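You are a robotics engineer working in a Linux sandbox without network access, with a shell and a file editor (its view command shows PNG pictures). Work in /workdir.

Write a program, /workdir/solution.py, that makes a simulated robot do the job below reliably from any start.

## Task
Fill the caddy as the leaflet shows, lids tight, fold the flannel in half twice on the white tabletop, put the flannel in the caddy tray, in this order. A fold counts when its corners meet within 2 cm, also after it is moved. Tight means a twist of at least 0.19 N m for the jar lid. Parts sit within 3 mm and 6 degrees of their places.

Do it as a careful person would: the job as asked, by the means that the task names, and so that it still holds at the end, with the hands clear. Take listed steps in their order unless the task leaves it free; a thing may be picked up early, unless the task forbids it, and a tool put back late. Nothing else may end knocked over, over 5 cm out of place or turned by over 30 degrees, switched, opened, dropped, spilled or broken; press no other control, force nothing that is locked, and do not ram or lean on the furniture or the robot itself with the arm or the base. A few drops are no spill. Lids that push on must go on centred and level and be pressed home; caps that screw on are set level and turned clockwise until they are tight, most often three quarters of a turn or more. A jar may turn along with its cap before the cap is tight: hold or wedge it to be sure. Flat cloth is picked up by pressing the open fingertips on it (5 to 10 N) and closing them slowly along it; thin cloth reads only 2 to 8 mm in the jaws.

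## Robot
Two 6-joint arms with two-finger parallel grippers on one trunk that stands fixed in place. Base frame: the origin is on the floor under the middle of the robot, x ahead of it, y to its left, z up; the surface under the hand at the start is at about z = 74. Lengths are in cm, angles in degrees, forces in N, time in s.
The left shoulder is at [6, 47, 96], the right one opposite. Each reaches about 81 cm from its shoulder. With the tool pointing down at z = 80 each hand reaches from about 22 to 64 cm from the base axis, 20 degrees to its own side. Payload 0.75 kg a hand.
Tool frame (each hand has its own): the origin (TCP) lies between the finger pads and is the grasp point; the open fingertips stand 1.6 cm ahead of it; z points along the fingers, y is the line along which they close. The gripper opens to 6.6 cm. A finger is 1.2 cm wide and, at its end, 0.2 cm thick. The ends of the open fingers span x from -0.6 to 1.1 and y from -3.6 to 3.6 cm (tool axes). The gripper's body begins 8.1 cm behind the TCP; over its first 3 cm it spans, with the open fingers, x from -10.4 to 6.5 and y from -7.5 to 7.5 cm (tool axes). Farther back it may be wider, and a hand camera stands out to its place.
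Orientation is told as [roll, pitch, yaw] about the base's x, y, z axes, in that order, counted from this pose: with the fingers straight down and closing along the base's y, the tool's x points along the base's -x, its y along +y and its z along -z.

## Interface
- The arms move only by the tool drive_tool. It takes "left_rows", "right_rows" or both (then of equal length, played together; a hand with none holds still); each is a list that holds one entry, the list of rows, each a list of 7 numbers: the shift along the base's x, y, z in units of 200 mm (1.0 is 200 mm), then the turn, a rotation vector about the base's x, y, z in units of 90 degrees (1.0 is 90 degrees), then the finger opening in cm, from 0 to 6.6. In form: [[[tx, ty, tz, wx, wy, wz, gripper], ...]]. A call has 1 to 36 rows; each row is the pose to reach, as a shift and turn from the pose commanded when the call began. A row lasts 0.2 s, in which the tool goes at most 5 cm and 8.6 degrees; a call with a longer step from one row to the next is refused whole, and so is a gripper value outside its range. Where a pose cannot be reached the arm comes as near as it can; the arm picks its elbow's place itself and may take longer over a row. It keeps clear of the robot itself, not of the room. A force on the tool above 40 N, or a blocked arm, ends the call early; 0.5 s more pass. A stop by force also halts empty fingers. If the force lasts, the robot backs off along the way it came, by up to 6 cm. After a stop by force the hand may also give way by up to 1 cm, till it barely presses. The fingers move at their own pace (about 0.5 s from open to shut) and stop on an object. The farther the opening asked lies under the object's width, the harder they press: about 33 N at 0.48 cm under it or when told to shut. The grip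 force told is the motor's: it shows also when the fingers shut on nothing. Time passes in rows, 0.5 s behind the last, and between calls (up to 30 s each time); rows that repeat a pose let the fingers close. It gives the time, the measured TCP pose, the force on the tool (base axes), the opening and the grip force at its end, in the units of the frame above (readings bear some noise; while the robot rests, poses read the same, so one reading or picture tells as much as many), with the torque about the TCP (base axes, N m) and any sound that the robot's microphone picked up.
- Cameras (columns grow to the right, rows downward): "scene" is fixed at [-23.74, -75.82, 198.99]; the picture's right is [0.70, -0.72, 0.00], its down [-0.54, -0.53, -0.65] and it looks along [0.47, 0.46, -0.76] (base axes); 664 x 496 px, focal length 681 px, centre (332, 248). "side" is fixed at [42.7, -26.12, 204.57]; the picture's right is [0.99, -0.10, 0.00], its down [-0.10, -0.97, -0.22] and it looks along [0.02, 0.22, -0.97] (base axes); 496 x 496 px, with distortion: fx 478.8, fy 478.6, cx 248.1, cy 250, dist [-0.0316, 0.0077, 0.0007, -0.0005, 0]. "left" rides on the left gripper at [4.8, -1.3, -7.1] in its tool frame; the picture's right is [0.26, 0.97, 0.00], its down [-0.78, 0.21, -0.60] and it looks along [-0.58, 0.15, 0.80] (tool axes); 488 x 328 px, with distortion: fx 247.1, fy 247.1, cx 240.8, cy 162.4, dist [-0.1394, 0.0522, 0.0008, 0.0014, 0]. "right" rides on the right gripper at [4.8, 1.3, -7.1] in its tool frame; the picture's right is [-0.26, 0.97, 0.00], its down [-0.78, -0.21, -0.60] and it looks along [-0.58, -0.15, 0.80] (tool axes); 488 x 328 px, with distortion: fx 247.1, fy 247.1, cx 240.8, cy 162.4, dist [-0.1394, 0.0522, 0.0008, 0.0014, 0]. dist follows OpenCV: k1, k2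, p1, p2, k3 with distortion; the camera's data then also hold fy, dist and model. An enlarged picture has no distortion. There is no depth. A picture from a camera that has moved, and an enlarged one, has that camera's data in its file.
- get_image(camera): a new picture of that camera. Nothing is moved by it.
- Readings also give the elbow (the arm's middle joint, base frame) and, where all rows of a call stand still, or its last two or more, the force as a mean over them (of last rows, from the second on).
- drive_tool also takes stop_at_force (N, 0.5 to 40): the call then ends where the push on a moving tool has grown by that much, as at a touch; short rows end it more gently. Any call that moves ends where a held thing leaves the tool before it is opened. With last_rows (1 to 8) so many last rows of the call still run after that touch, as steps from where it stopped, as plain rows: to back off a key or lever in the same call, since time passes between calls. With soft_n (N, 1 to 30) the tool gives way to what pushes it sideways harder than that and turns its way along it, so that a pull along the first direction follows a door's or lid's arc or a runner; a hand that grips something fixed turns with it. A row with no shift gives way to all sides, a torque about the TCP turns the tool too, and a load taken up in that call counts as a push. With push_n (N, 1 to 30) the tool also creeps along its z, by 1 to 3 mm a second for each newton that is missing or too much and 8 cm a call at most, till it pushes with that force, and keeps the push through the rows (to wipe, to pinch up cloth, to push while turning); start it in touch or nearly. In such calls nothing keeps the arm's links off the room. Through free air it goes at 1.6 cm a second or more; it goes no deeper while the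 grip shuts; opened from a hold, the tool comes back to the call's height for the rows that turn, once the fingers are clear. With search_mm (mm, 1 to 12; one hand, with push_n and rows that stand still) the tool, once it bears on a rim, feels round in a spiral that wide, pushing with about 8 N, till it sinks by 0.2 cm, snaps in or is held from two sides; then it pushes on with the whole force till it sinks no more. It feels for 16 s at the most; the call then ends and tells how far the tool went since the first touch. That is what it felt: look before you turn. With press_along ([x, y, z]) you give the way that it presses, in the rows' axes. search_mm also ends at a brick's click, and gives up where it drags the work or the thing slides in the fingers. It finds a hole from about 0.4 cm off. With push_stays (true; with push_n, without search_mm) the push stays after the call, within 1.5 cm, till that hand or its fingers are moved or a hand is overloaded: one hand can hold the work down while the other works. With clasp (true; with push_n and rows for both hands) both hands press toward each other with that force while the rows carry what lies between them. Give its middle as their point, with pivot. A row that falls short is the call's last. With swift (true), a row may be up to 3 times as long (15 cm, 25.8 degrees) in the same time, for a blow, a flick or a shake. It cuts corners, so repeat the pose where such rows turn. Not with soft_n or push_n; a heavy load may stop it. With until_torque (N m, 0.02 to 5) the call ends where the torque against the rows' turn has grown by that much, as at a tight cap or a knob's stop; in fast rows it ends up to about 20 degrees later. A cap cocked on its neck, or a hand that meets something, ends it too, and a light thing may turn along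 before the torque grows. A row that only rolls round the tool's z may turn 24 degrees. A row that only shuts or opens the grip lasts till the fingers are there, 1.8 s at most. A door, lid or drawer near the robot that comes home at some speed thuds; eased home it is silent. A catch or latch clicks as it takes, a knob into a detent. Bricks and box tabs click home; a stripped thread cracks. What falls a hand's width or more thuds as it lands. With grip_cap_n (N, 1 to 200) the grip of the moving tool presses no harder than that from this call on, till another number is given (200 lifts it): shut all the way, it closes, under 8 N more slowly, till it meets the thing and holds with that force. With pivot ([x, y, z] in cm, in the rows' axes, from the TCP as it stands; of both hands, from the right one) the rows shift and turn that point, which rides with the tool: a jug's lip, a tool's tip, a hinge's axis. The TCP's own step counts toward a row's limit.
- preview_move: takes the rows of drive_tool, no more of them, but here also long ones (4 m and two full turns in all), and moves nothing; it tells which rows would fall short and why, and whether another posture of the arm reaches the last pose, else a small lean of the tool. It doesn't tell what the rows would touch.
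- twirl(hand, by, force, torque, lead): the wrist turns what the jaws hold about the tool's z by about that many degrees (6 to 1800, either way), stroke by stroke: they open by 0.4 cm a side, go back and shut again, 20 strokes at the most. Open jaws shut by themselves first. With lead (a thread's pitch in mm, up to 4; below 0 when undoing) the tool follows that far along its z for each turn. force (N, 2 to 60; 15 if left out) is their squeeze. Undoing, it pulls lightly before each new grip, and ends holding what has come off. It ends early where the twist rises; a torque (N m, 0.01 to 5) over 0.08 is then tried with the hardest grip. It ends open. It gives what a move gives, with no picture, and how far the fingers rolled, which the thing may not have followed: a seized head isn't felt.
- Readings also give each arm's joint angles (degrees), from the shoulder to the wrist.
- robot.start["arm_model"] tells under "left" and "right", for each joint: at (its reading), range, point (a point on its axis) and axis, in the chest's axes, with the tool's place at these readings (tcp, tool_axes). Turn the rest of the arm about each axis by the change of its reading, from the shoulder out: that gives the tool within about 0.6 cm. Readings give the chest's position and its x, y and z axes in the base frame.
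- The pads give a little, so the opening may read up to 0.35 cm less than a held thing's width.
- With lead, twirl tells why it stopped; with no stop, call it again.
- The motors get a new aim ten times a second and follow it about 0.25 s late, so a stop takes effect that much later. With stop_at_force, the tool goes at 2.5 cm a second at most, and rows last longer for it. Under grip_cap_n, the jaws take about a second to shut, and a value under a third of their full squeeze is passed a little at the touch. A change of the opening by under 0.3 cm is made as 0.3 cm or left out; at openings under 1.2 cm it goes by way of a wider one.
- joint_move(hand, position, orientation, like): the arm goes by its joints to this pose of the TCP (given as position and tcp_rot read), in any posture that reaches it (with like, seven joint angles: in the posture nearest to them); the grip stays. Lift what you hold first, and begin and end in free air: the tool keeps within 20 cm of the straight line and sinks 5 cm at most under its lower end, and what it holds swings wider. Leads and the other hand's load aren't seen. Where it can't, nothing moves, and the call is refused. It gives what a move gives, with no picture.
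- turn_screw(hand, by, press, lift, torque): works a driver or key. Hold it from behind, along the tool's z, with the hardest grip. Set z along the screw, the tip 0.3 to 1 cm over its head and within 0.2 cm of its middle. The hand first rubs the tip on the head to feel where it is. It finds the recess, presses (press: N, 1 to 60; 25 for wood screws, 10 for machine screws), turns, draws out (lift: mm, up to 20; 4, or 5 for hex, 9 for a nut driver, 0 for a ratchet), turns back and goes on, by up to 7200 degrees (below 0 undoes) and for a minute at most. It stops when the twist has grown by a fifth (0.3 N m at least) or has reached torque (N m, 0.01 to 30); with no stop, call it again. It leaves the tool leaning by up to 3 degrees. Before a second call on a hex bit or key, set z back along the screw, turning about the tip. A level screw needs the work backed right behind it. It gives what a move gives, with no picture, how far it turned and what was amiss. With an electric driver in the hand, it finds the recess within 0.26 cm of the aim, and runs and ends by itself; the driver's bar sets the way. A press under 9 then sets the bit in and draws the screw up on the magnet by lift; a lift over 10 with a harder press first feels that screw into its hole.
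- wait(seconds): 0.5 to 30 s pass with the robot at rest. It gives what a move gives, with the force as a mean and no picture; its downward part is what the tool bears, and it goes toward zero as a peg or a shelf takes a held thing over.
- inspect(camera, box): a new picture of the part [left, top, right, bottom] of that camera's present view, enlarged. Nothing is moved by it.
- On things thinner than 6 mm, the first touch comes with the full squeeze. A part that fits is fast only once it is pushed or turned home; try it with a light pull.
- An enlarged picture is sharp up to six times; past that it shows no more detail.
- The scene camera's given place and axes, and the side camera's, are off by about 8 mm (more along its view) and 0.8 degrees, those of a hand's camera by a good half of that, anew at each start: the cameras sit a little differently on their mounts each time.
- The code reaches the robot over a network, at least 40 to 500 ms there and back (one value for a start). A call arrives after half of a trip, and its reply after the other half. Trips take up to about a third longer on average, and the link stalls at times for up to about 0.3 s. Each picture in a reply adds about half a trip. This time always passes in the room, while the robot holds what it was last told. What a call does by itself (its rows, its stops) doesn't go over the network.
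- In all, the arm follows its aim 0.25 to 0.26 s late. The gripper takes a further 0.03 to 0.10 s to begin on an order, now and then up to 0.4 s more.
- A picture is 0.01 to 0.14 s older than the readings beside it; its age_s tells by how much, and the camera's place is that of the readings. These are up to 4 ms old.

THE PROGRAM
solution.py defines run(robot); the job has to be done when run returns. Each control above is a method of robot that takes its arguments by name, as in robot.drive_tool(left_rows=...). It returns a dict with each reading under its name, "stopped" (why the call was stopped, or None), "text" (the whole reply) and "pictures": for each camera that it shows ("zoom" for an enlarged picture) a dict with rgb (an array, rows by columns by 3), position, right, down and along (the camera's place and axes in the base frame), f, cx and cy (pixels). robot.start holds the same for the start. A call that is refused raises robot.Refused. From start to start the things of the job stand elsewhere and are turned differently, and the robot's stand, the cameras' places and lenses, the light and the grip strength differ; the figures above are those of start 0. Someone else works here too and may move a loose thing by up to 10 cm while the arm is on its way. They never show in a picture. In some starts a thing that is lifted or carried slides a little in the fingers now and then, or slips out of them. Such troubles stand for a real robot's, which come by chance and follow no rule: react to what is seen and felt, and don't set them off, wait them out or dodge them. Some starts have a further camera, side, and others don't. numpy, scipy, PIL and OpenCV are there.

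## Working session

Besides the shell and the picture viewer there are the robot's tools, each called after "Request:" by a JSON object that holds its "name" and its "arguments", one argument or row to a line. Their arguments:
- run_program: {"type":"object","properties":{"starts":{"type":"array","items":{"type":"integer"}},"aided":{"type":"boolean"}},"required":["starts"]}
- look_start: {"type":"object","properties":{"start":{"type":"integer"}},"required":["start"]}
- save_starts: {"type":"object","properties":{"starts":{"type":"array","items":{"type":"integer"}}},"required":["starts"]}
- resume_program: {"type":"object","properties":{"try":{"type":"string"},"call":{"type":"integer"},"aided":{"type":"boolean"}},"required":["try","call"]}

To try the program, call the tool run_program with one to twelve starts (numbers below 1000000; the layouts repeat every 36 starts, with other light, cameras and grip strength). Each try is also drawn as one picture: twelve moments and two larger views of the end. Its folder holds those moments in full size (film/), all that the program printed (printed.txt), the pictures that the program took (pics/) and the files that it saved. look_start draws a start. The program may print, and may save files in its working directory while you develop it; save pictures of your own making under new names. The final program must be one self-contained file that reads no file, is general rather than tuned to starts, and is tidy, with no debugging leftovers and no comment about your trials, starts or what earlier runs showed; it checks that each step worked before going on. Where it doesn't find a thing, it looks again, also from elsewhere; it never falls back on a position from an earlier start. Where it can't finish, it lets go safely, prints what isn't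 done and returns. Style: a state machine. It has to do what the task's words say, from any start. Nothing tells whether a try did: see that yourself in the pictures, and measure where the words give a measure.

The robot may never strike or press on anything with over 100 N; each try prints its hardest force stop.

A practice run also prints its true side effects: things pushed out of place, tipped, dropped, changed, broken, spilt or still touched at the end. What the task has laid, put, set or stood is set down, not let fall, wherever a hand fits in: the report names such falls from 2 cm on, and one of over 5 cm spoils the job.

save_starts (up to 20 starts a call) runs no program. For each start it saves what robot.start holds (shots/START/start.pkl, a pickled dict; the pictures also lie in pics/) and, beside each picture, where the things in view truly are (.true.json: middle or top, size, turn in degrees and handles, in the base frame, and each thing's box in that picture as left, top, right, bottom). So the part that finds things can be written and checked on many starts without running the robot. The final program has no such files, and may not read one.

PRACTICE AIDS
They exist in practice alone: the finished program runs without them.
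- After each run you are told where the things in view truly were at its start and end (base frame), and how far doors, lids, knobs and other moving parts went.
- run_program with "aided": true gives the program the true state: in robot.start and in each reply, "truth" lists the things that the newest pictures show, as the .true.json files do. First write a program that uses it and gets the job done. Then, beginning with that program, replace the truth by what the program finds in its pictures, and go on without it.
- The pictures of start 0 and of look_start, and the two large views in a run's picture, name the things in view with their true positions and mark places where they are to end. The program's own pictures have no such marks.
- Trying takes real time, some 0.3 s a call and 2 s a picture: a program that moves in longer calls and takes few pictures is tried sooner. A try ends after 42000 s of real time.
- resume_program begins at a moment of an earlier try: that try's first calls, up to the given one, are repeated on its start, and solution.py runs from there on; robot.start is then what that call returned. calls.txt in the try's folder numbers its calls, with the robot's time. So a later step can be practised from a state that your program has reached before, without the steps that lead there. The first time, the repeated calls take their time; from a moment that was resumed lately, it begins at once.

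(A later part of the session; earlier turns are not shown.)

```bash
cd /workdir; grep -h '^def ' dev/cl[0-9].py dev/cl1[0-6].py | cut -c1-150
```

```text
def edge_at(view,p,inward):
def tip_pose(R,p):
def pressed(arm,q,force):
def save(name,view,scale=1):
def corners_true(robot,eyes):
def both(rig,goals,pace=3.5,grip=None):
def press_on(rig,paths,F):
def pinch(rig,spec,w,F=7):
def arc(a,b,h,n):
def shot(robot,eyes,name,at,r=22):
def away(rig):
def drag(robot,rig,eyes,x=23.9,y=1.0):
def pinch2(rig,spec,w,F=7,out=.7,still=1.0):
def peek(robot,eyes,name,at,r=15):
def spread(C): return max(length(a-b) for a in C for b in C)
def pinch3(rig,spec,w,F=7,z=74.15,n=8):
def lay_path(end,d,hang,run,h,n=22):
def tips(rig,RS,P): rig.follow({k:[k.joints_for(tip_pose(RS[k],p)) for p in P[k]] for k in P})
def truec(robot,eyes):
def fold1(robot,rig,eyes,xend=29,yend=2):
def pinch4(rig,eyes,arm,R,g,w,F,fade=None,step=.6,name=None,z=74.3):
def fold1b(robot,rig,eyes,xend=43,yend=2):
def finger_pose(R,p,out,w):
def edge_grab(rig,eyes,arm,e,out,w,d,F,tilt=0,shut=0,name=None):
def scoop(rig,eyes,arm,e,out,lean=42,deep=2.5,F=4,name=None):
def tip(arm): return carry(arm.pose,[0,0,1.6])
def fold2(robot,rig,eyes,C,side=4.5,w=4.8,tilt=4,rel='a',k=0.0,h=1.1):
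def carry_in(robot,rig,eyes,C,out,fw,side=4,w=5.6,tilt=8,F=9):
def square(robot,eyes):
def report(C,out,fw): return np.round(np.stack([(C-C[1])@fw,(C-C[1])@out,C[:,2]-74])[:,[2,0,3]],1).tolist()
def carry_test(robot,rig,eyes,kind,name,w=5.2,tilt=8):
def sweep(rig,fn,n):
def tip_at(R,p): return frame(R,p-R@np.array([0,0,1.6]))
def fold1c(robot,rig,eyes,xm=39.5,yend=10.5):
def scoop2(rig,eyes,arm,e,out,lean=35,deep=2.5,F=6,hold=7.5,pace=.5,name=None,push=False):
def hang_fold(rig,e,RS,w,F,end,d,z=74.15,h=.7,RS2=None,look=None):
def rotate_strip(rig,m0,h0,m1,h1,half=9):
def carry2(robot,rig,eyes,kind,w=5.2,tilt=8,back=0,F=7):
def rotate_strip(rig,m0,h0,m1,h1,half=9,off=0,grow=.35):
def two_folds(robot,rig,eyes,sr=2.0,w=4.2,F=7,off1=0,off2=0,pics=False):
def carry3(robot,rig,eyes,kind,pos=0,w=4.4,tilt=6,F=7,gap=.7):
def fold_a(robot,rig,eyes,xend=42,yend=6.5,off=-.15):
def page(robot,rig,eyes,C,side=7.4,w=4.8,tilt=4,rel='air',k=0.0,h=2.2,F=7,fwd=20):
def study(robot,rig,eyes,arm,idx,kind,w,tilt,F,name,s=2.0,gap=.7):
def taut(end,d,run,top,h,n=20,flat=1.5):
def hang2(rig,e,RS,w,F,end,d,z=74.15,h=.7,RS2=None,look=None,run=22,seq=None):
def precurl(robot,rig,eyes,arm,c,out,w=4.2,inset=.9):
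def folds2(robot,rig,eyes,sl=13.4,sr=2.5,w=4.2,F=7,seq=.5,curl=True):
def carry4(robot,rig,eyes,tilt=15,deep=3.0,w=5.0,back=10):
def expect(C,O=None): pass
def tips_of(arm,pose=None):
def level(rig,arm,R,g,F=4):
def ridge(rig,arm,R,g,w,F,step=.35,fade=None):
def stretch(rig,C,by=.8):
def fold_one(robot,rig,eyes,xend=41,yend=0,w=4.0):
def jaw_pose(R0,inner,o,w,tilt):
def low_tip(arm,o):
def hem(robot,eyes,rig,arm,R0,e,o,w=4.4,d=3.4,F=7,gap=0.0,top=9,touch=True,t=.23,name=None):
def curl(robot,rig,eyes,C,kind,side=1.6):
def fold_near(robot,rig,eyes,kind=0,xend=30,yend=1,w=4.0,mid=(39.5,1.5),off=0):
def turn_page(robot,rig,eyes,C,sr=1.5,sl=12.3,fwd=10,h=1.5,k=0.0,rad=.92,**kw):
def zs(D): return (D[:,2]-74).round(1).tolist()
def edge_pinch(rig,arm,R0,e,o,w,d,zi,F=6,rise=0):
def bite(rig,eyes,g,lf,leanr=33,wr=5.5,name=None):
def lay(rig,A,end,v,Lh,lam=33,h=.9,drag=3,slope=38,out=6,ss=(-1,)):
def tent(robot,rig,eyes,C,H=7,sr=6.8,xend=39,w=4.2,d=3.2,rise=0,inner=None,**kw):
def to_tray(robot,rig,eyes,w=4.2,d=3.2,rise=0,H=6.5,side=2.2,back=1.5):
def rel(C,v):
def fold_strip(robot,rig,eyes,xend=30,yend=1,w=4.0,off=0):
def ruck(robot,rig,eyes,C,p=1.0,span=6.0,F=4,w=6.6):
def lay2(robot,eyes,rig,A,end,v,Lh,lam=8,h=.8,drag=2,slope=41,fw=1.5,log=None,side=0):
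def fold_two(robot,rig,eyes,C,p=1.0,w=4.5,F=3,**kw):
def carry_spine(robot,rig,eyes,v,end,lam=35,w=3.2,under=.3,**kw):
def hold_crease(robot,eyes,rig,R,g,lf,log):
def fold_tent(robot,rig,eyes,C,sl=12.0,sr=6.8,H=7,lam=10,hl=0,v=172,**kw):
def bulge_pinch(rig,A,R,e,v,w=3.2,under=.8):
def carry_deep(robot,rig,eyes,v,end,side=2.5,H=7.5,back=3.5,lam=10,hl=20,**kw):
def push_ruck(robot,rig,eyes,C,p,stop=4.6,F=6,w=6.6):
def lay3(robot,eyes,rig,A,end,v,Lh,lam=10,h=.8,drag=2,slope=41,fw=2.5,log=None,ro=.4):
def fold_gather(robot,rig,eyes,C,p=4,F=6,**kw):
def carry_hem(robot,rig,eyes,v,name,kind='spine',w=6.6,d=5.9,F=6,tray=False,side=0):
def push_x(robot,rig,eyes,m,fw,p=1.6,stop=4.2,F=9,w=2.5):
def saddle(robot,rig,eyes,C,p=1.6,d=1.7,lean=45,off=1.0,w=4.5,xend=32,rise=1.5):
def tent2(robot,rig,eyes,C,p=1.0,w=5.5,F=6,sl=12.0,sr=6.8,H=6,lam=10,v=172,off=.6,zr=.45):
def touch(rig,arm,R,p,depth=1.0):
def slide(rig,arm,R,a,b,F,n=6):
def uw(D,v): return np.stack([-D@v,D@np.cross(v,UP)],-1)
def probes(robot,rig,eyes,v,lst):
def tent3(robot,rig,eyes,C,w=6.6,F=5,sl=12.0,sr=6.8,H=7,lam=10,v=172,off=0,zr=.45):
def face_rot(arm,h,lean,flip,at):
def face_pose(R,c,w):
def shut_along(rig,poses,widths):
def enter(rig,eyes,arm,R,e,h,d=2.0,z0=.7,z1=2.6,name=None):
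def opener(rig,arm,R,goal,w=2.2):
def saddle2(robot,rig,eyes,C,at=0.0,H=5,lean=48,d=2.0,Hr=5):
def let_faces(rig,RS,outs,w=2.6):
def hang_faces(robot,rig,eyes,RS,fw,lf,xend=32):
def page_faces(robot,rig,eyes,RS,fw,lf,lean=48,back=2.0,h=1.5):
def v3(robot,rig,eyes,C,ridge=0,w=4.2,d=3.2,xend=33,leanr=28,tw=0):
def pinch5(rig,spec,w,F,z=74.25,step=.45):
def fold_rp(robot,rig,eyes,C,w=6.6,F=4,sl=11.8,sr=3.0,lean=22,xend=31,lam=0,bias=0):
def seeded_strip(robot,rig,eyes,p=.8,span=5.5):
def feel(rig,arm,R,g,w=6.6,F=3):
def trial(robot,rig,eyes,arm,R,g,w,F,rows,fw,undo=True,push=False):
def lowest(arm): return carry(arm.pose,[[x,s*(arm.width/2+.1),1.6] for x in(-.6,.6) for s in(-1,1)])[:,2].min()
def bear(rig,spec,w,F,z=74.0):
def shut(rig,hold,w,rows=3,to=0):
def fold_hang(robot,rig,eyes,RS,e,RS2,w,F,rows,end,d,half,lam=0,name='t',top=None):
def first_fold(robot,rig,eyes,w=4.0,F=9,rows=2,xend=30):
def second_fold(robot,rig,eyes,C,w=6.6,F=11,rows=3,sl=11.8,sr=3.0,lean=22,xend=32,bias=0):
def carry_pinch(robot,rig,eyes,G,a=7.4,b=7.4,ang=0,w=6.6,F=13,rows=3,H=11):
def resample(K,step=1.1):
def lay_two(rig,RS2,zs,end,d,half,hang,lam=0,kind='taut',h=.8):
def let_go(rig,paths,d):
def second_fold2(robot,rig,eyes,C,lays,w=5.2,F=11,rows=3,sl=11.8,sr=3.0,lean=22,xend=34,bias=0):
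def survey_cloth(rig,eyes,scout,at,forward=X,z=74.1,arm=None):
def draw(name,v,C,P=None):
def land(rig,spec,w,F,z=74.1,pull=None):
def centre_by_eye(rig,eyes,arm,C,across,z,name=None):
def spot(C,side,inset):
def drag2(robot,rig,eyes,C,x=27,y=1.0,W=30.3):
def lay_one(rig,RS2,zs,end,d,half,hang,kind,h=.8): return lay_two(rig,RS2,zs,end,d,half,hang,0,kind,h)
def first_fold2(robot,rig,eyes,scout,w=4.0,F=7,rows=2,xend=30,sd=2.5,pull=.3):
def second_fold3(robot,rig,eyes,C,lays,w=6.6,F=11,rows=3,sl=3.0,sr=2.5,lean=22,xend=30,pull=.25):
def survey_cloth(rig,eyes,scout,at,forward=X,z=74.1,xs=(-11,8)):
def feel_level(rig,spec,z,F=7,tilt=2.5):
def second_fold3(robot,rig,eyes,C,lays,w=6.6,F=11,rows=3,sl=3.0,sr=2.5,lean=22,xend=30,pull=.25,level=True):
def gap1(C): return '%.1f/%.1f %.1f/%.1f'%(*(C[3]-C[0])[:2],*(C[2]-C[1])[:2])
def first_fold2(robot,rig,eyes,scout,lays,w=4.0,F=7,rows=2,xend=30,sd=2.5,pull=.3):
def second_fold3(robot,rig,eyes,C,lays,w=6.6,F=11,rows=3,sl=3.0,sr=2.8,lean=22,xend=30,bias=0):
def tc(robot,eyes): return carry(eyes.M,robot.truth['flannel']['own_corners'])
def strip_ready(robot,rig,eyes,scout): return first_fold2(robot,rig,eyes,scout,[dict(lam=0,kind='drag',h=.3)])
def aim2(robot,rig,eyes,C,w,sl,sr,lean,bias):
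def finish2(robot,rig,eyes,spec,a,w,log,lean=22,xend=30,lay=dict(lam=25,kind='arc',h=.5)):
def stepwise(robot,rig,eyes,C,w=6.6,F=11,sl=3.0,sr=2.8,lean=22,bias=0):
def arch_bite(robot,rig,eyes,C,ws,h,w=6.6,F=10,sl=3.0,sr=2.8,lean=22,bias=0,rows=2):
def rise(rig,hold,h):
def two_stage(robot,rig,eyes,C,stages,h,w=6.6,F=8,sl=3.0,sr=2.8,lean=22,bias=0,rows=2):
```

```bash
cd /workdir; ls -d runs/061_*; for d in runs/061_*; do echo $d; cut -c1-260 $d/debug.txt | grep -v '^CAL' | tail -n 8; done; cat dev/cl16.py | head -24; cat dev/cl12.py | head -16
```

```text
runs/061_start105
runs/061_start141
runs/061_start177
runs/061_start213
runs/061_start249
runs/061_start33
runs/061_start105
LAND [-0.01 -0.01  0.04 -0.1   0.12  0.05 -0.38] [ 0.03 -0.03  0.02  0.12 -0.05  0.07  0.45]
GAP1 l0.22 r0.25 [-1.8  1.4  1.7 -1.8] [-12.2 -15.1 -14.9 -12. ] [[-2.4, 0.3], [-2.2, 0.3]]
SEE2 left 0.11 11.4 [0.94 0.   0.56 0.75] [14.  30.  16.1 30.2] hd [2.  3.3]
SEE2 right 0.01 1.17 [0.81 0.81 0.44 0.  ] [16.7 29.4 14.6 29.7] hd [2.  3.3]
LAND [-0.01  0.    0.11 -0.09  0.12  0.12 -0.32] [-0.02 -0.01  0.03 -0.01 -0.07  0.03  0.22]
FOLD2 SSl0.31 r0.31 [ 3.   3.2 -3.2 -3.2] 
  hang z[0.1 0.1 0.2] y[ 2.2 -0.   2.4] [0, 'drag'] -0.7/2.2 0.5/-0.3 0.7/2.4 s2.77 
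  hang z[0.3 0.1 0.2] y[2.1 0.1 2.4] [25, 'arc'] -0.7/2.2 -0.0/-0.3 0.2/2.3 s2.66 END -0.7/2.2 -0.0/-0.3 0.1/2.3 s2.65
runs/061_start141
LAND [-0.02  0.01  0.16 -0.03  0.06  0.21 -0.26] [-0.   -0.03 -0.    0.02  0.01  0.03  0.35]
GAP1 l0.20 r0.22 [-1.3  2.1  2.4 -0.8] [-10.4 -16.6 -16.6  -6.3] [[-4.9, 1.6], [-3.3, 1.8]]
SEE2 left 1.78 8.52 [1.   0.   0.31 1.  ] [13.2 29.8 12.2 30.8] hd [-1.   9.1]
SEE2 right -0.48 -0.79 [0.75 0.75 0.56 0.31] [18.1 30.3 11.9 30.2] hd [3.6 9.1]
LAND [ 0.05  0.03  0.11 -0.16  0.06  0.16 -0.41] [-0.03 -0.03  0.12  0.07 -0.01  0.12  0.3 ]
FOLD2 l0.37 r0.88 [ 2.   1.4 -2.6 -2.6] 
  hang z[1.6 3.2 1.2] y[5.6 1.2 7.1] [25, 'arc'] -1.8/6.3 -2.3/1.5 -0.1/6.3 s6.58 
  hang z[0.9 3.3 1. ] y[6.8 1.1 7.4] [0, 'drag'] -1.2/6.2 -2.3/1.5 -0.2/6.7 s6.71 END -1.3/6.3 -2.3/1.5 -0.1/6.8 s6.81
runs/061_start177
LAND [-0.    0.02  0.17 -0.    0.05  0.17 -0.29] [ 0.03 -0.04  0.13  0.11 -0.08  0.18  0.45]
GAP1 l0.21 r0.21 [-1.5  2.1  1.8 -3.5] [-10.  -16.5 -16.   -6. ] [[-9.7, 1.5], [-5.4, 2.1]]
SEE2 left 0.47 10.57 [1.   0.   0.44 0.75] [14.3 30.4 14.4 29.7] hd [0.2 3.5]
SEE2 right -0.77 1.8 [1.   0.   0.44 0.12] [14.4 28.9 14.3 29. ] hd [-0.1  3.5]
LAND [-0.06  0.02  0.14 -0.12  0.04  0.16 -0.38] [-0.    0.07  0.02  0.17 -0.16  0.05  0.44]
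FOLD2 Sl0.38 r0.21 [ 2.9  3.5 -2.9 -2.4] 
  hang z[ 0.9 -0.1 -0.9] y[ 6.3  2.4 13.1] [0, 'drag'] -2.3/5.7 1.3/1.7 1.8/12.0 s12.13 
  hang z[ 0.7 -0.2 -0.5] y[ 7.2  2.3 12.8] [25, 'arc'] -1.4/6.9 0.8/1.6 1.9/12.9 s13.03 END -1.3/6.9 0.8/1.6 1.7/12.3 s12.42
runs/061_start213
LAND [-0.01 -0.    0.15 -0.11  0.24  0.18 -0.37] [ 0.05 -0.02  0.1  -0.06 -0.07  0.12  0.25]
GAP1 l0.22 r0.24 [-1.5  1.9  2.  -1.6] [-13.6 -13.6 -13.3 -13.3] [[0.7, 0.2], [0.9, 0.1]]
SEE2 left 0.14 11.31 [0.94 0.   0.5  0.69] [13.6 29.8 15.1 30.6] hd [1.4 2.5]
SEE2 right 0.14 2.14 [0.94 0.81 0.44 0.06] [15.2 29.6 13.9 29.7] hd [1.3 2.5]
LAND [-0.03  0.03  0.19 -0.22  0.24  0.16 -0.42] [ 0.03  0.02 -0.07 -0.06 -0.07 -0.08  0.18]
FOLD2 Sl0.29 r0.36 [ 3.5  2.6 -3.1 -3.2] 
  hang z[ 0.2 -0.3 -0.3] y[-0.6 -0.2 -0.7] [0, 'drag'] -1.9/-2.4 1.5/-1.4 1.7/-1.9 s3.64 
  hang z[0.6 0.2 0.2] y[-0.5 -0.4 -0.9] [25, 'arc'] -1.6/-0.3 0.5/-0.6 0.8/-1.1 s2.54 END -1.5/-0.3 0.6/-0.7 1.0/-1.1 s2.63
runs/061_start249
LAND [-0.01  0.05 -0.01  0.   -0.16  0.04 -0.3 ] [ 0.12 -0.01  0.03  0.02  0.   -0.03  0.26]
GAP1 l0.21 r0.20 [-1.4  1.7  1.9 -1.5] [-12.  -14.9 -14.9 -11.9] [[0.1, 0.2], [0.2, 0.2]]
SEE2 left 0.07 9.88 [1.   0.   0.44 0.75] [13.  30.3 14.8 29.8] hd [1.7 2.7]
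SEE2 right -0.27 0.73 [0.94 0.81 0.56 0.25] [14.9 29.6 13.4 28.8] hd [2.7 2.7]
LAND [ 0.03  0.09  0.05  0.   -0.17  0.12 -0.28] [-0.07 -0.18  0.06  0.12  0.04  0.06  0.37]
FOLD2 Sl0.64 r0.47 [ 5.5  3.2 -2.9 -3. ] 
  hang z[1.7 0.1 0.6] y[-1.1  1.   2.2] [25, 'arc'] -3.0/-0.4 0.9/0.7 0.8/3.2 s5.28 
  hang z[1.9 0.2 0.5] y[-0.6  0.4  2.5] [0, 'drag'] -2.9/-0.2 0.5/0.5 0.5/3.1 s4.79 END -2.9/-0.4 0.8/0.4 0.8/2.9 s4.99
runs/061_start33
LAND [ 0.06 -0.02  0.09  0.    0.06  0.12 -0.32] [-0.08 -0.1   0.06  0.12 -0.03  0.05  0.42]
GAP1 l0.22 r0.20 [-1.8  1.7  1.6 -1.7] [-13.6 -13.6 -13.3 -13.4] [[0.8, 0.3], [1.0, 0.4]]
SEE2 left 0.2 11.28 [0.94 0.   0.5  0.75] [14.  29.9 15.7 30.3] hd [1.6 2.8]
SEE2 right -0.03 2.03 [0.94 0.88 0.5  0.12] [15.2 29.7 14.  29.2] hd [1.8 2.8]
LAND [ 0.1  -0.05  0.1  -0.16  0.02  0.09 -0.4 ] [-0.02 -0.07  0.1   0.15 -0.02  0.11  0.42]
FOLD2 SSl0.34 r0.41 [ 3.   0.9 -2.5 -2.7] 
  hang z[2.9 2.8 2.9] y[-3.7 -3.  -3.6] [25, 'arc'] -3.4/-3.7 -2.3/-2.9 -2.1/-3.6 s5.05 
  hang z[2.6 2.4 2.6] y[-3.9 -3.1 -4. ] [0, 'drag'] -3.4/-3.8 -2.0/-3.3 -1.9/-4.1 s5.11 END -3.4/-3.8 -1.9/-3.4 -1.8/-4.2 s5.11
def tc(robot,eyes): return carry(eyes.M,robot.truth['flannel']['own_corners'])
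def strip_ready(robot,rig,eyes,scout): return first_fold2(robot,rig,eyes,scout,[dict(lam=0,kind='drag',h=.3)])
def aim2(robot,rig,eyes,C,w,sl,sr,lean,bias):
    L,A=rig.left,rig.right; lf=Y; R0={L:hand_rotation(heading(lf),rad(lean),heading(-lf)),A:hand_rotation(heading(-lf),rad(lean),heading(lf))}; sides=((L,1,sl),(A,-1,sr))
    both(rig,{k:tip_pose(R0[k],spot(C,s,d)+13*UP+s*2*lf) for k,s,d in sides},grip=w); T=truec(robot,eyes); e={}; fws=[]
    for k,s,d in sides:
        D,seen=centre_by_eye(rig,eyes,k,C,X,74.2); edge=(D[3],D[0]) if s>0 else (D[2],D[1]); f=unit(edge[0]-edge[1]); fws.append(f); e[k]=np.mean(edge,0)-s*d*np.cross(UP,f)+bias*f
    fw=unit(sum(fws)); return {k:(rot_z(heading(fw))@R0[k],e[k]) for k in e},fw,T
def finish2(robot,rig,eyes,spec,a,w,log,lean=22,xend=30,lay=dict(lam=25,kind='arc',h=.5)):
    L,A=rig.left,rig.right; hang=14.85-w/2+.3; RS2={k:hand_rotation(s*math.pi/2,rad(lean),-s*math.pi/2) for k,s in ((L,1),(A,-1))}
    both(rig,{k:tip_pose(spec[k][0],a[k]+(hang+3.5)*UP) for k in a},1.5); D=truec(robot,eyes); log.append('\n  hang z%s y%s'%((D-D[1])[[2,0,3],2].round(1),(D-D[1])[[2,0,3],1].round(1)))
    paths=lay_two(rig,RS2,{k:a[k][2] for k in a},(xend,1.5),-X,length(a[L]-a[A])/2+.05,hang,**lay); let_go(rig,paths,-X); away(rig)
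    c=np.array([xend+12,-6,74]); expect([c]*4,[c,c-14.8*X,c+14.8*(Y-X),c+14.8*Y]); G=truec(robot,eyes); save('t4',eyes.look('scene',c+7*(Y-X),12)); dbg('FOLD2',*log,'END',rel(G,-X)); return G
def stepwise(robot,rig,eyes,C,w=6.6,F=11,sl=3.0,sr=2.8,lean=22,bias=0):
    L,A=rig.left,rig.right; spec,fw,T=aim2(robot,rig,eyes,C,w,sl,sr,lean,bias); lf=np.cross(UP,fw)
    hold,a=land(rig,spec,w,F,73.9); log=['e %.2f %.2f off %.2f'%(*[(tip(k)-T.mean(0))@fw for k in a],(T[2]+T[3]-T[0]-T[1])@fw/2)]; w0=w
    for i,w1 in enumerate((6.0,5.4,4.6,3.6,2.6,1.6,0)):
        shut(rig,hold,w0,3,w1); w0=w1; v=eyes.look('right',a[A]-1.0*lf+.8*UP,4.6); save('s%d'%i,v); D=tc(robot,eyes)-T
        log.append('\n  w%.1f/%.1f tip %.2f %.2f z %.2f u%s y%s'%(L.width,A.width,*[(tip(k)-T.mean(0))@fw for k in a],lowest(A)-74,(D@fw)[[2,1,0,3]].round(1),(D@lf)[[2,1,0,3]].round(1)))
    return finish2(robot,rig,eyes,spec,a,w,log)
def arch_bite(robot,rig,eyes,C,ws,h,w=6.6,F=10,sl=3.0,sr=2.8,lean=22,bias=0,rows=2):
    L,A=rig.left,rig.right; spec,fw,T=aim2(robot,rig,eyes,C,w,sl,sr,lean,bias); lf=np.cross(UP,fw)
    hold,a=land(rig,spec,w,F,73.9); log=['ws %.1f h %.1f off %.2f'%(ws,h,(T[2]+T[3]-T[0]-T[1])@fw/2)]
    def note(i):
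def resample(K,step=1.1):
    K=np.array(K,float); s=np.append(0,np.cumsum(length(np.diff(K[:,:2],axis=0)))); u=np.linspace(0,s[-1],int(s[-1]/step)+2)
    return np.array([np.interp(u,s,K[:,j]) for j in range(K.shape[1])]).T
def lay_two(rig,RS2,zs,end,d,half,hang,lam=0,kind='taut',h=.8):
    L,A=rig.left,rig.right; paths={}; l1=0
    K={'taut':[(hang+5.2,hang+1.2,lam),(9,7,.7*lam),(1.5,h,l1),(0,h,l1)],
       'drag':[(hang+9,hang+.5,10),(hang+7,hang-1.5,8),(hang,hang-3,3),(6,5.5,0),(1.5,h,l1),(0,h,l1)],
       'arc':[(hang+8,hang+1,lam),(hang+5.5,hang-1,lam),(hang-2,hang-3,lam),(4,5.5,.3*lam),(1,h,l1),(0,h,l1)]}[kind]
    for k,s in ((L,1),(A,-1)):
        paths[k]=[tip_at(turn(np.cross(-d,UP)*rad(l))@RS2[k],np.array([end[0],end[1]+s*half,zs[k]+.35+z])-r*d) for r,z,l in resample(K)]
    rig.follow({k:k.route([shifted(paths[k][0],3*UP)],1.5) for k in paths}); rig.follow({k:k.route([paths[k][0]],1.5)+[k.joints_for(p) for p in paths[k]] for k in paths}); return paths
def let_go(rig,paths,d):
    ws=[1,2,3,4,5,6,6]; rig.play({k:k.commands([k.joints_for(shifted(paths[k][-1],x*(.1*UP+.35*d))) for x in ws]) for k in paths},{k:ws for k in paths})
    both(rig,{k:shifted(k.pose,7*UP+1.5*d+(Y if k is rig.left else -Y)) for k in paths},1.5)
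def second_fold2(robot,rig,eyes,C,lays,w=5.2,F=11,rows=3,sl=11.8,sr=3.0,lean=22,xend=34,bias=0):
    L,A=rig.left,rig.right; fw=unit(at_height(C[3]+C[0]-C[2]-C[1],0)); lf=np.cross(UP,fw); m=C.mean(0)+bias*fw
```

```bash
cd /workdir; sed -n 1,200p dev/cl13.py | head -48; grep -A6 -h '^def shut(' dev/cl11.py; grep -A8 -h '^def rel(' dev/cl*.py | head -5;  grep -A7 -h '^def rotate_strip' dev/cl2.py | tail -n 9; grep -A3 -h '^def pressed\|^def both\|^def tip_pose\|^def truec\|^def press_on' dev/cl*.py
```

```text
def survey_cloth(rig,eyes,scout,at,forward=X,z=74.1,arm=None):
    arm=arm or rig.right; v=scout.overlook(arm,at[0],at[1],30.0); P=cloth_border(v,z); C,seen=fit_sides(box_around(P,forward),P); return C,seen,v
def draw(name,v,C,P=None):
    im=(np.clip(v.image,0,1.1)**.8/1.08*255).astype(np.uint8)[:,:,::-1].copy()
    if P is not None:
        for u in v.project(P): cv2.circle(im,tuple(np.round(u).astype(int).tolist()),0,(0,255,0))
    for u in v.project(C): cv2.circle(im,tuple(np.clip(np.round(u),-999,999).astype(int).tolist()),4,(0,0,255))
    cv2.imwrite(name+'.jpg',im)
def land(rig,spec,w,F,z=74.1,pull=None):
    """spec arm->(R,point). gentle landing, then bear with F; pull: arm->shift made while bearing"""
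    P={a:tip_pose(R,at_height(g,z)) for a,(R,g) in spec.items()}
    both(rig,{a:shifted(P[a],2.5*UP) for a in P},grip=w); both(rig,{a:shifted(P[a],.9*UP) for a in P},pace=1.0)
    for k in range(3):
        if max(length((a.place-P[a][:3,3])[:2]) for a in P)>.07: rig.follow({a:a.line(shifted(P[a],(.8-.1*k)*UP),1.0,least=3) for a in P})
    pre={a:(a.place-P[a][:3,3]).round(2) for a in P}
    paths={a:a.line(P[a],.3,least=3) for a in P}; cs={a:a.commands(paths[a]) for a in P}
    rig.play({a:cs[a]+[pressed(a,cs[a][-1],f) for f in (2,4,5)] for a in P})
    g={a:at_height(spec[a][1],lowest(a)) for a in P}; hold={}; cmds={}
    mid={a:(a.place-P[a][:3,3]).round(2) for a in P}
    for a in P:
        q=a.joints_for(tip_pose(spec[a][0],g[a])); middle,half=a.slack(q); base=middle+half*np.sign(paths[a][-1]-paths[a][0])
        if pull: g[a]=g[a]+pull[a]
        q1=a.joints_for(tip_pose(spec[a][0],g[a])); cmds[a]=[pressed(a,q+(q1-q)*u+base,f) for u,f in ((.5,5),(1,5),(1,(5+F)/2),(1,F))]; hold[a]=cmds[a][-1]
    rig.play(cmds); dbg('LAND',*[np.concatenate([pre[a][:2],mid[a],(tip(a)-g[a])[:2]]).round(2) for a in P]); return hold,g
def centre_by_eye(rig,eyes,arm,C,across,z,name=None):
    """C: estimate. returns corners refit in this arm's picture"""
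    v=eyes.look(arm.side); P=cloth_border(v,z); D,seen=fit_sides(C,P)
    if name: draw(name,v,D,P)
    return D,seen
def spot(C,side,inset):
    """point of the midline between near and far edge, inset from the left (side=1) or right (-1) edge"""
    l,r=(C[0]+C[3])/2,(C[1]+C[2])/2; u=unit(l-r); return l-inset*u if side>0 else r+inset*u
def drag2(robot,rig,eyes,C,x=27,y=1.0,W=30.3):
    L,Rr=rig.left,rig.right; lean=math.radians(10); RS={L:hand_rotation(-math.pi/2,lean),Rr:hand_rotation(math.pi/2,lean)}
    along=unit(at_height(C[0]-C[1],0)); inward=np.cross(along,UP)
    a={L:C[0]+3*inward-2.5*along,Rr:C[1]+3*inward+2.5*along}; b={L:np.array([x+3,y+W/2-2.5,0]),Rr:np.array([x+3,y+2.5-W/2,0])}
    both(rig,{k:[shifted(k.pose,max(0,88-k.place[2])*UP),tip_pose(RS[k],a[k]+12*UP)] for k in a},grip=2.0)
    hold,a=land(rig,{k:(RS[k],a[k]) for k in a},2.0,5); b={k:at_height(b[k],a[k][2]) for k in a}
    press_on(rig,{k:[k.joints_for(tip_pose(RS[k],p)) for p in np.linspace(a[k],b[k],14)] for k in a},5)
    both(rig,{k:tip_pose(RS[k],b[k]+3*UP) for k in a},1.5); return np.array([[x,y+14.85,74.1],[x,y-14.85,74.1],[x+29.7,y-14.85,74.1],[x+29.7,y+14.85,74.1]])
def lay_one(rig,RS2,zs,end,d,half,hang,kind,h=.8): return lay_two(rig,RS2,zs,end,d,half,hang,0,kind,h)
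def first_fold2(robot,rig,eyes,scout,w=4.0,F=7,rows=2,xend=30,sd=2.5,pull=.3):
    L,A=rig.left,rig.right; C,seen,v=survey_cloth(rig,eyes,scout,(46,5)); dbg('SEE0',(C-truec(robot,eyes))[:,:2].ravel().round(2),seen); draw('s0',v,C)
    C=drag2(robot,rig,eyes,C); lean=rad(14); both(rig,{k:shifted(k.pose,6*UP) for k in rig.arms}); along=Y
    RS={L:hand_rotation(heading(-along),lean),A:hand_rotation(heading(along),lean)}
    both(rig,{k:[tip_pose(RS[k],spot(C,s,sd)+13*UP)] for k,s in ((L,1),(A,-1))},grip=w); T=truec(robot,eyes); e={}
    for k,s in ((L,1),(A,-1)):
        D,seen=centre_by_eye(rig,eyes,k,C,X,74.1,'s'+k.side[0]); e[k]=spot(D,s,sd); dbg('SEE1',k.side,(e[k]-spot(T,s,sd))[:2].round(2),seen,length(D-np.roll(D,-1,0)).round(1),length(T-np.roll(T,-1,0)).round(1))
def shut(rig,hold,w,rows=3,to=0):
    ws=np.arange(w-.33,to,-.33).tolist()+[to]; seq=np.append(np.repeat(ws,rows),[to]*2); stop=''
    for k in range(4):
        if not rig.play({a:[hold[a]]*len(seq) for a in hold},{a:seq for a in hold}): break
        stop+='S'; x=max(a.width for a in hold); seq=np.append(seq[seq<x-.15],[to]*3)
    return stop+' '.join('%s%.2f'%(a.side[0],a.width) for a in hold)
def fold_hang(robot,rig,eyes,RS,e,RS2,w,F,rows,end,d,half,lam=0,name='t',top=None):
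def rel(C,v):
    D=C-C[1]; return ' '.join('%.1f/%.1f'%(-D[k]@v,D[k]@np.cross(v,UP)) for k in (2,0,3))+' s%.2f'%spread(C)
def fold_strip(robot,rig,eyes,xend=30,yend=1,w=4.0,off=0):
    L,Rr=rig.left,rig.right
    C=drag(robot,rig,eyes,27); lean=rad(14); both(rig,{k:shifted(k.pose,6*UP) for k in rig.arms}); along=unit(at_height(C[3]+C[0]-C[2]-C[1],0))
def rotate_strip(rig,m0,h0,m1,h1,half=9,off=0,grow=.35):
    L,Rr=rig.left,rig.right
    def poses(u,up=0):
        m=at_height(m0+(m1-m0)*u,74.1+up); h=h0+(h1-h0)*u; ax=toward(h); r={}
        for k,s in ((L,1),(Rr,-1)):
            p=m+(off+s*(half+grow*u))*ax
            r[k]=tip_pose(hand_rotation(h-(math.pi/2 if s>0 else 0),math.radians(18)),p)
        return r
def tip_pose(R,p):
    low=max((R@np.array([x,0,1.6]))[2]*-1 for x in (-.6,.6))
    o=np.array(p,float)-R@np.array([0,0,1.6]); o[2]=p[2]+low
    return frame(R,o)
--
def pressed(arm,q,force):
    return q+COMPL*arm.kin.torques(q,-force*UP,carry(arm.pose_at(q),[0,0,1.6]))
def save(name,view,scale=1):
    cv2.imwrite(name+'.jpg',(np.clip(view.image,0,1.1)**.8/1.08*255).astype(np.uint8)[:,:,::-1])
--
def both(rig,goals,pace=3.5,grip=None):
    rig.follow({a:a.route(g if isinstance(g,list) else [g],pace) for a,g in goals.items()},None if grip is None else {a:grip for a in goals})
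def press_on(rig,paths,F):
    cmd={a:[pressed(a,c,F) for c in a.commands(p)] for a,p in paths.items()}
    s=rig.play(cmd)
    if s: dbg('STOP',s)
--
def truec(robot,eyes):
    eyes.look('scene'); T=robot.truth
    if not hasattr(eyes,'M'):
        c=[t for t in robot.start['truth'] if t['name']=='caddy'][0]; eyes.M=eyes.caddy@inverse(table_pose(*c['centre'][:2],c['yaw']))
```

```bash
cd /workdir
sed -n 25,42p dev/cl16.py; cat dev/grid.sh; cat dev/dr.sh; grep -A22 '    def play' src/20_arm.py
```

```text
        v=eyes.look('right',a[A]-1.0*lf+.8*UP,4.6); save('s%d'%i,v); D=tc(robot,eyes)-T
        log.append('\n  w%.2f/%.2f tip %.1f %.1f z %.1f %.1f u%s y%s'%(L.width,A.width,*[(tip(k)-T.mean(0))@fw for k in a],lowest(L)-74,lowest(A)-74,(D@fw)[[2,1,0,3]].round(1),(D@lf)[[2,1,0,3]].round(1)))
    shut(rig,hold,w,rows,ws); note(0); now={k:k.pose for k in a}
    paths={k:k.commands(k.line(shifted(now[k],(h+.1)*UP),.3,least=3)) for k in a}; rig.play({k:list(np.linspace(hold[k],paths[k][0],4)[1:-1])+paths[k] for k in a}); note(1)
    shut(rig,{k:k.q+k.lag for k in a},ws,1); note(2)
    return finish2(robot,rig,eyes,spec,a,w-1,log)
def rise(rig,hold,h):
    paths={k:k.commands(k.line(shifted(k.pose,(h+.1)*UP),.4,least=3)) for k in hold}; rig.play({k:list(np.linspace(hold[k],paths[k][0],4)[1:-1])+paths[k] for k in hold})
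def two_stage(robot,rig,eyes,C,stages,h,w=6.6,F=8,sl=3.0,sr=2.8,lean=22,bias=0,rows=2):
    L,A=rig.left,rig.right; spec,fw,T=aim2(robot,rig,eyes,C,w,sl,sr,lean,bias); lf=np.cross(UP,fw); log=['%s h %.1f off %.2f'%(stages,h,(T[2]+T[3]-T[0]-T[1])@fw/2)]
    def note(i):
        v=eyes.look('right',a[A]-1.0*lf+.8*UP,4.6); save('s%d'%i,v); D=tc(robot,eyes)-T
        log.append('\n  w%.2f/%.2f tip %.1f %.1f z %.1f %.1f u%s y%s'%(L.width,A.width,*[(tip(k)-T.mean(0))@fw for k in a],lowest(L)-74,lowest(A)-74,(D@fw)[[2,1,0,3]].round(1),(D@lf)[[2,1,0,3]].round(1)))
    for i,ws in enumerate(stages):
        hold,a=land(rig,spec,w,F,73.9); shut(rig,hold,w,rows,ws); note(i)
        if i<len(stages)-1: rise(rig,hold,1.2); rig.play({k:[k.q+k.lag]*4 for k in a},{k:w for k in a})
    if ws>0: rise(rig,hold,h); shut(rig,{k:k.q+k.lag for k in a},ws,1); note(2)
    return finish2(robot,rig,eyes,spec,a,w-1,log)
#!/bin/bash
# usage: grid.sh RUN scale name1 name2 ...
cd /workdir; r=$1; sc=$2; shift 2; python3 - <<P
import glob,cv2,numpy as np,re
ds=glob.glob('runs/${r}_*'); names="$*".split()
def var(d):
    m=re.search(r'VAR (\d+)',open(d+'/debug.txt').read()); return int(m.group(1)) if m else 0
rows=[]; W,H=int(664*$sc),int(496*$sc)
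for d in sorted(ds,key=var):
    row=[]
    for n in names:
        im=cv2.imread(f'{d}/{n}.jpg'); im=np.zeros((H,W,3),np.uint8) if im is None else cv2.resize(im,(W,H),interpolation=cv2.INTER_AREA)
        cv2.putText(im,f'{var(d)}:{d.split("start")[1]} {n}',(3,14),0,.5,(0,200,255),1); row.append(im)
    rows.append(np.hstack(row))
cv2.imwrite('view/m.png',np.vstack(rows))
P
#!/bin/bash
cd /workdir; python3 dev/dry.py ${1:-1} 2>&1 | awk '/^dry|Error|Trace|File/{print; n=0; next} {if(n++<4) print}' | head -40
    def play(self, commands, grips=None, **options):
        """Send joint commands ({arm: one a row}); returns why the arms stopped early, or None."""
        arms = list(commands)
        count = max(len(commands[arm]) for arm in arms)
        tracks = {}
        for arm in arms:
            grip = np.atleast_1d((grips or {}).get(arm, arm.grip))
            tracks[arm] = np.array([np.append(commands[arm][min(k, len(commands[arm]) - 1)],
                                              grip[min(k, len(grip) - 1)]) for k in range(count)])
        tracks = self.subdivide(tracks)
        while len(tracks[arms[0]]):
            rows = {arm: self.rows(arm, tracks[arm][:36]) for arm in arms}
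            count = min(len(some) for some in rows.values())
            reply = self.call("drive_tool", **{arm.side + "_rows": [rows[arm][:count]] for arm in arms},
                              **options)
            for arm in arms:
                arm.grip = float(tracks[arm][count - 1, 6])
                arm.lag = tracks[arm][count - 1, :6] - arm.q
                tracks[arm] = tracks[arm][count:]
            if reply["stopped"]:
                for arm in arms:
                    arm.lag = np.zeros(6)
                return reply["stopped"]
```

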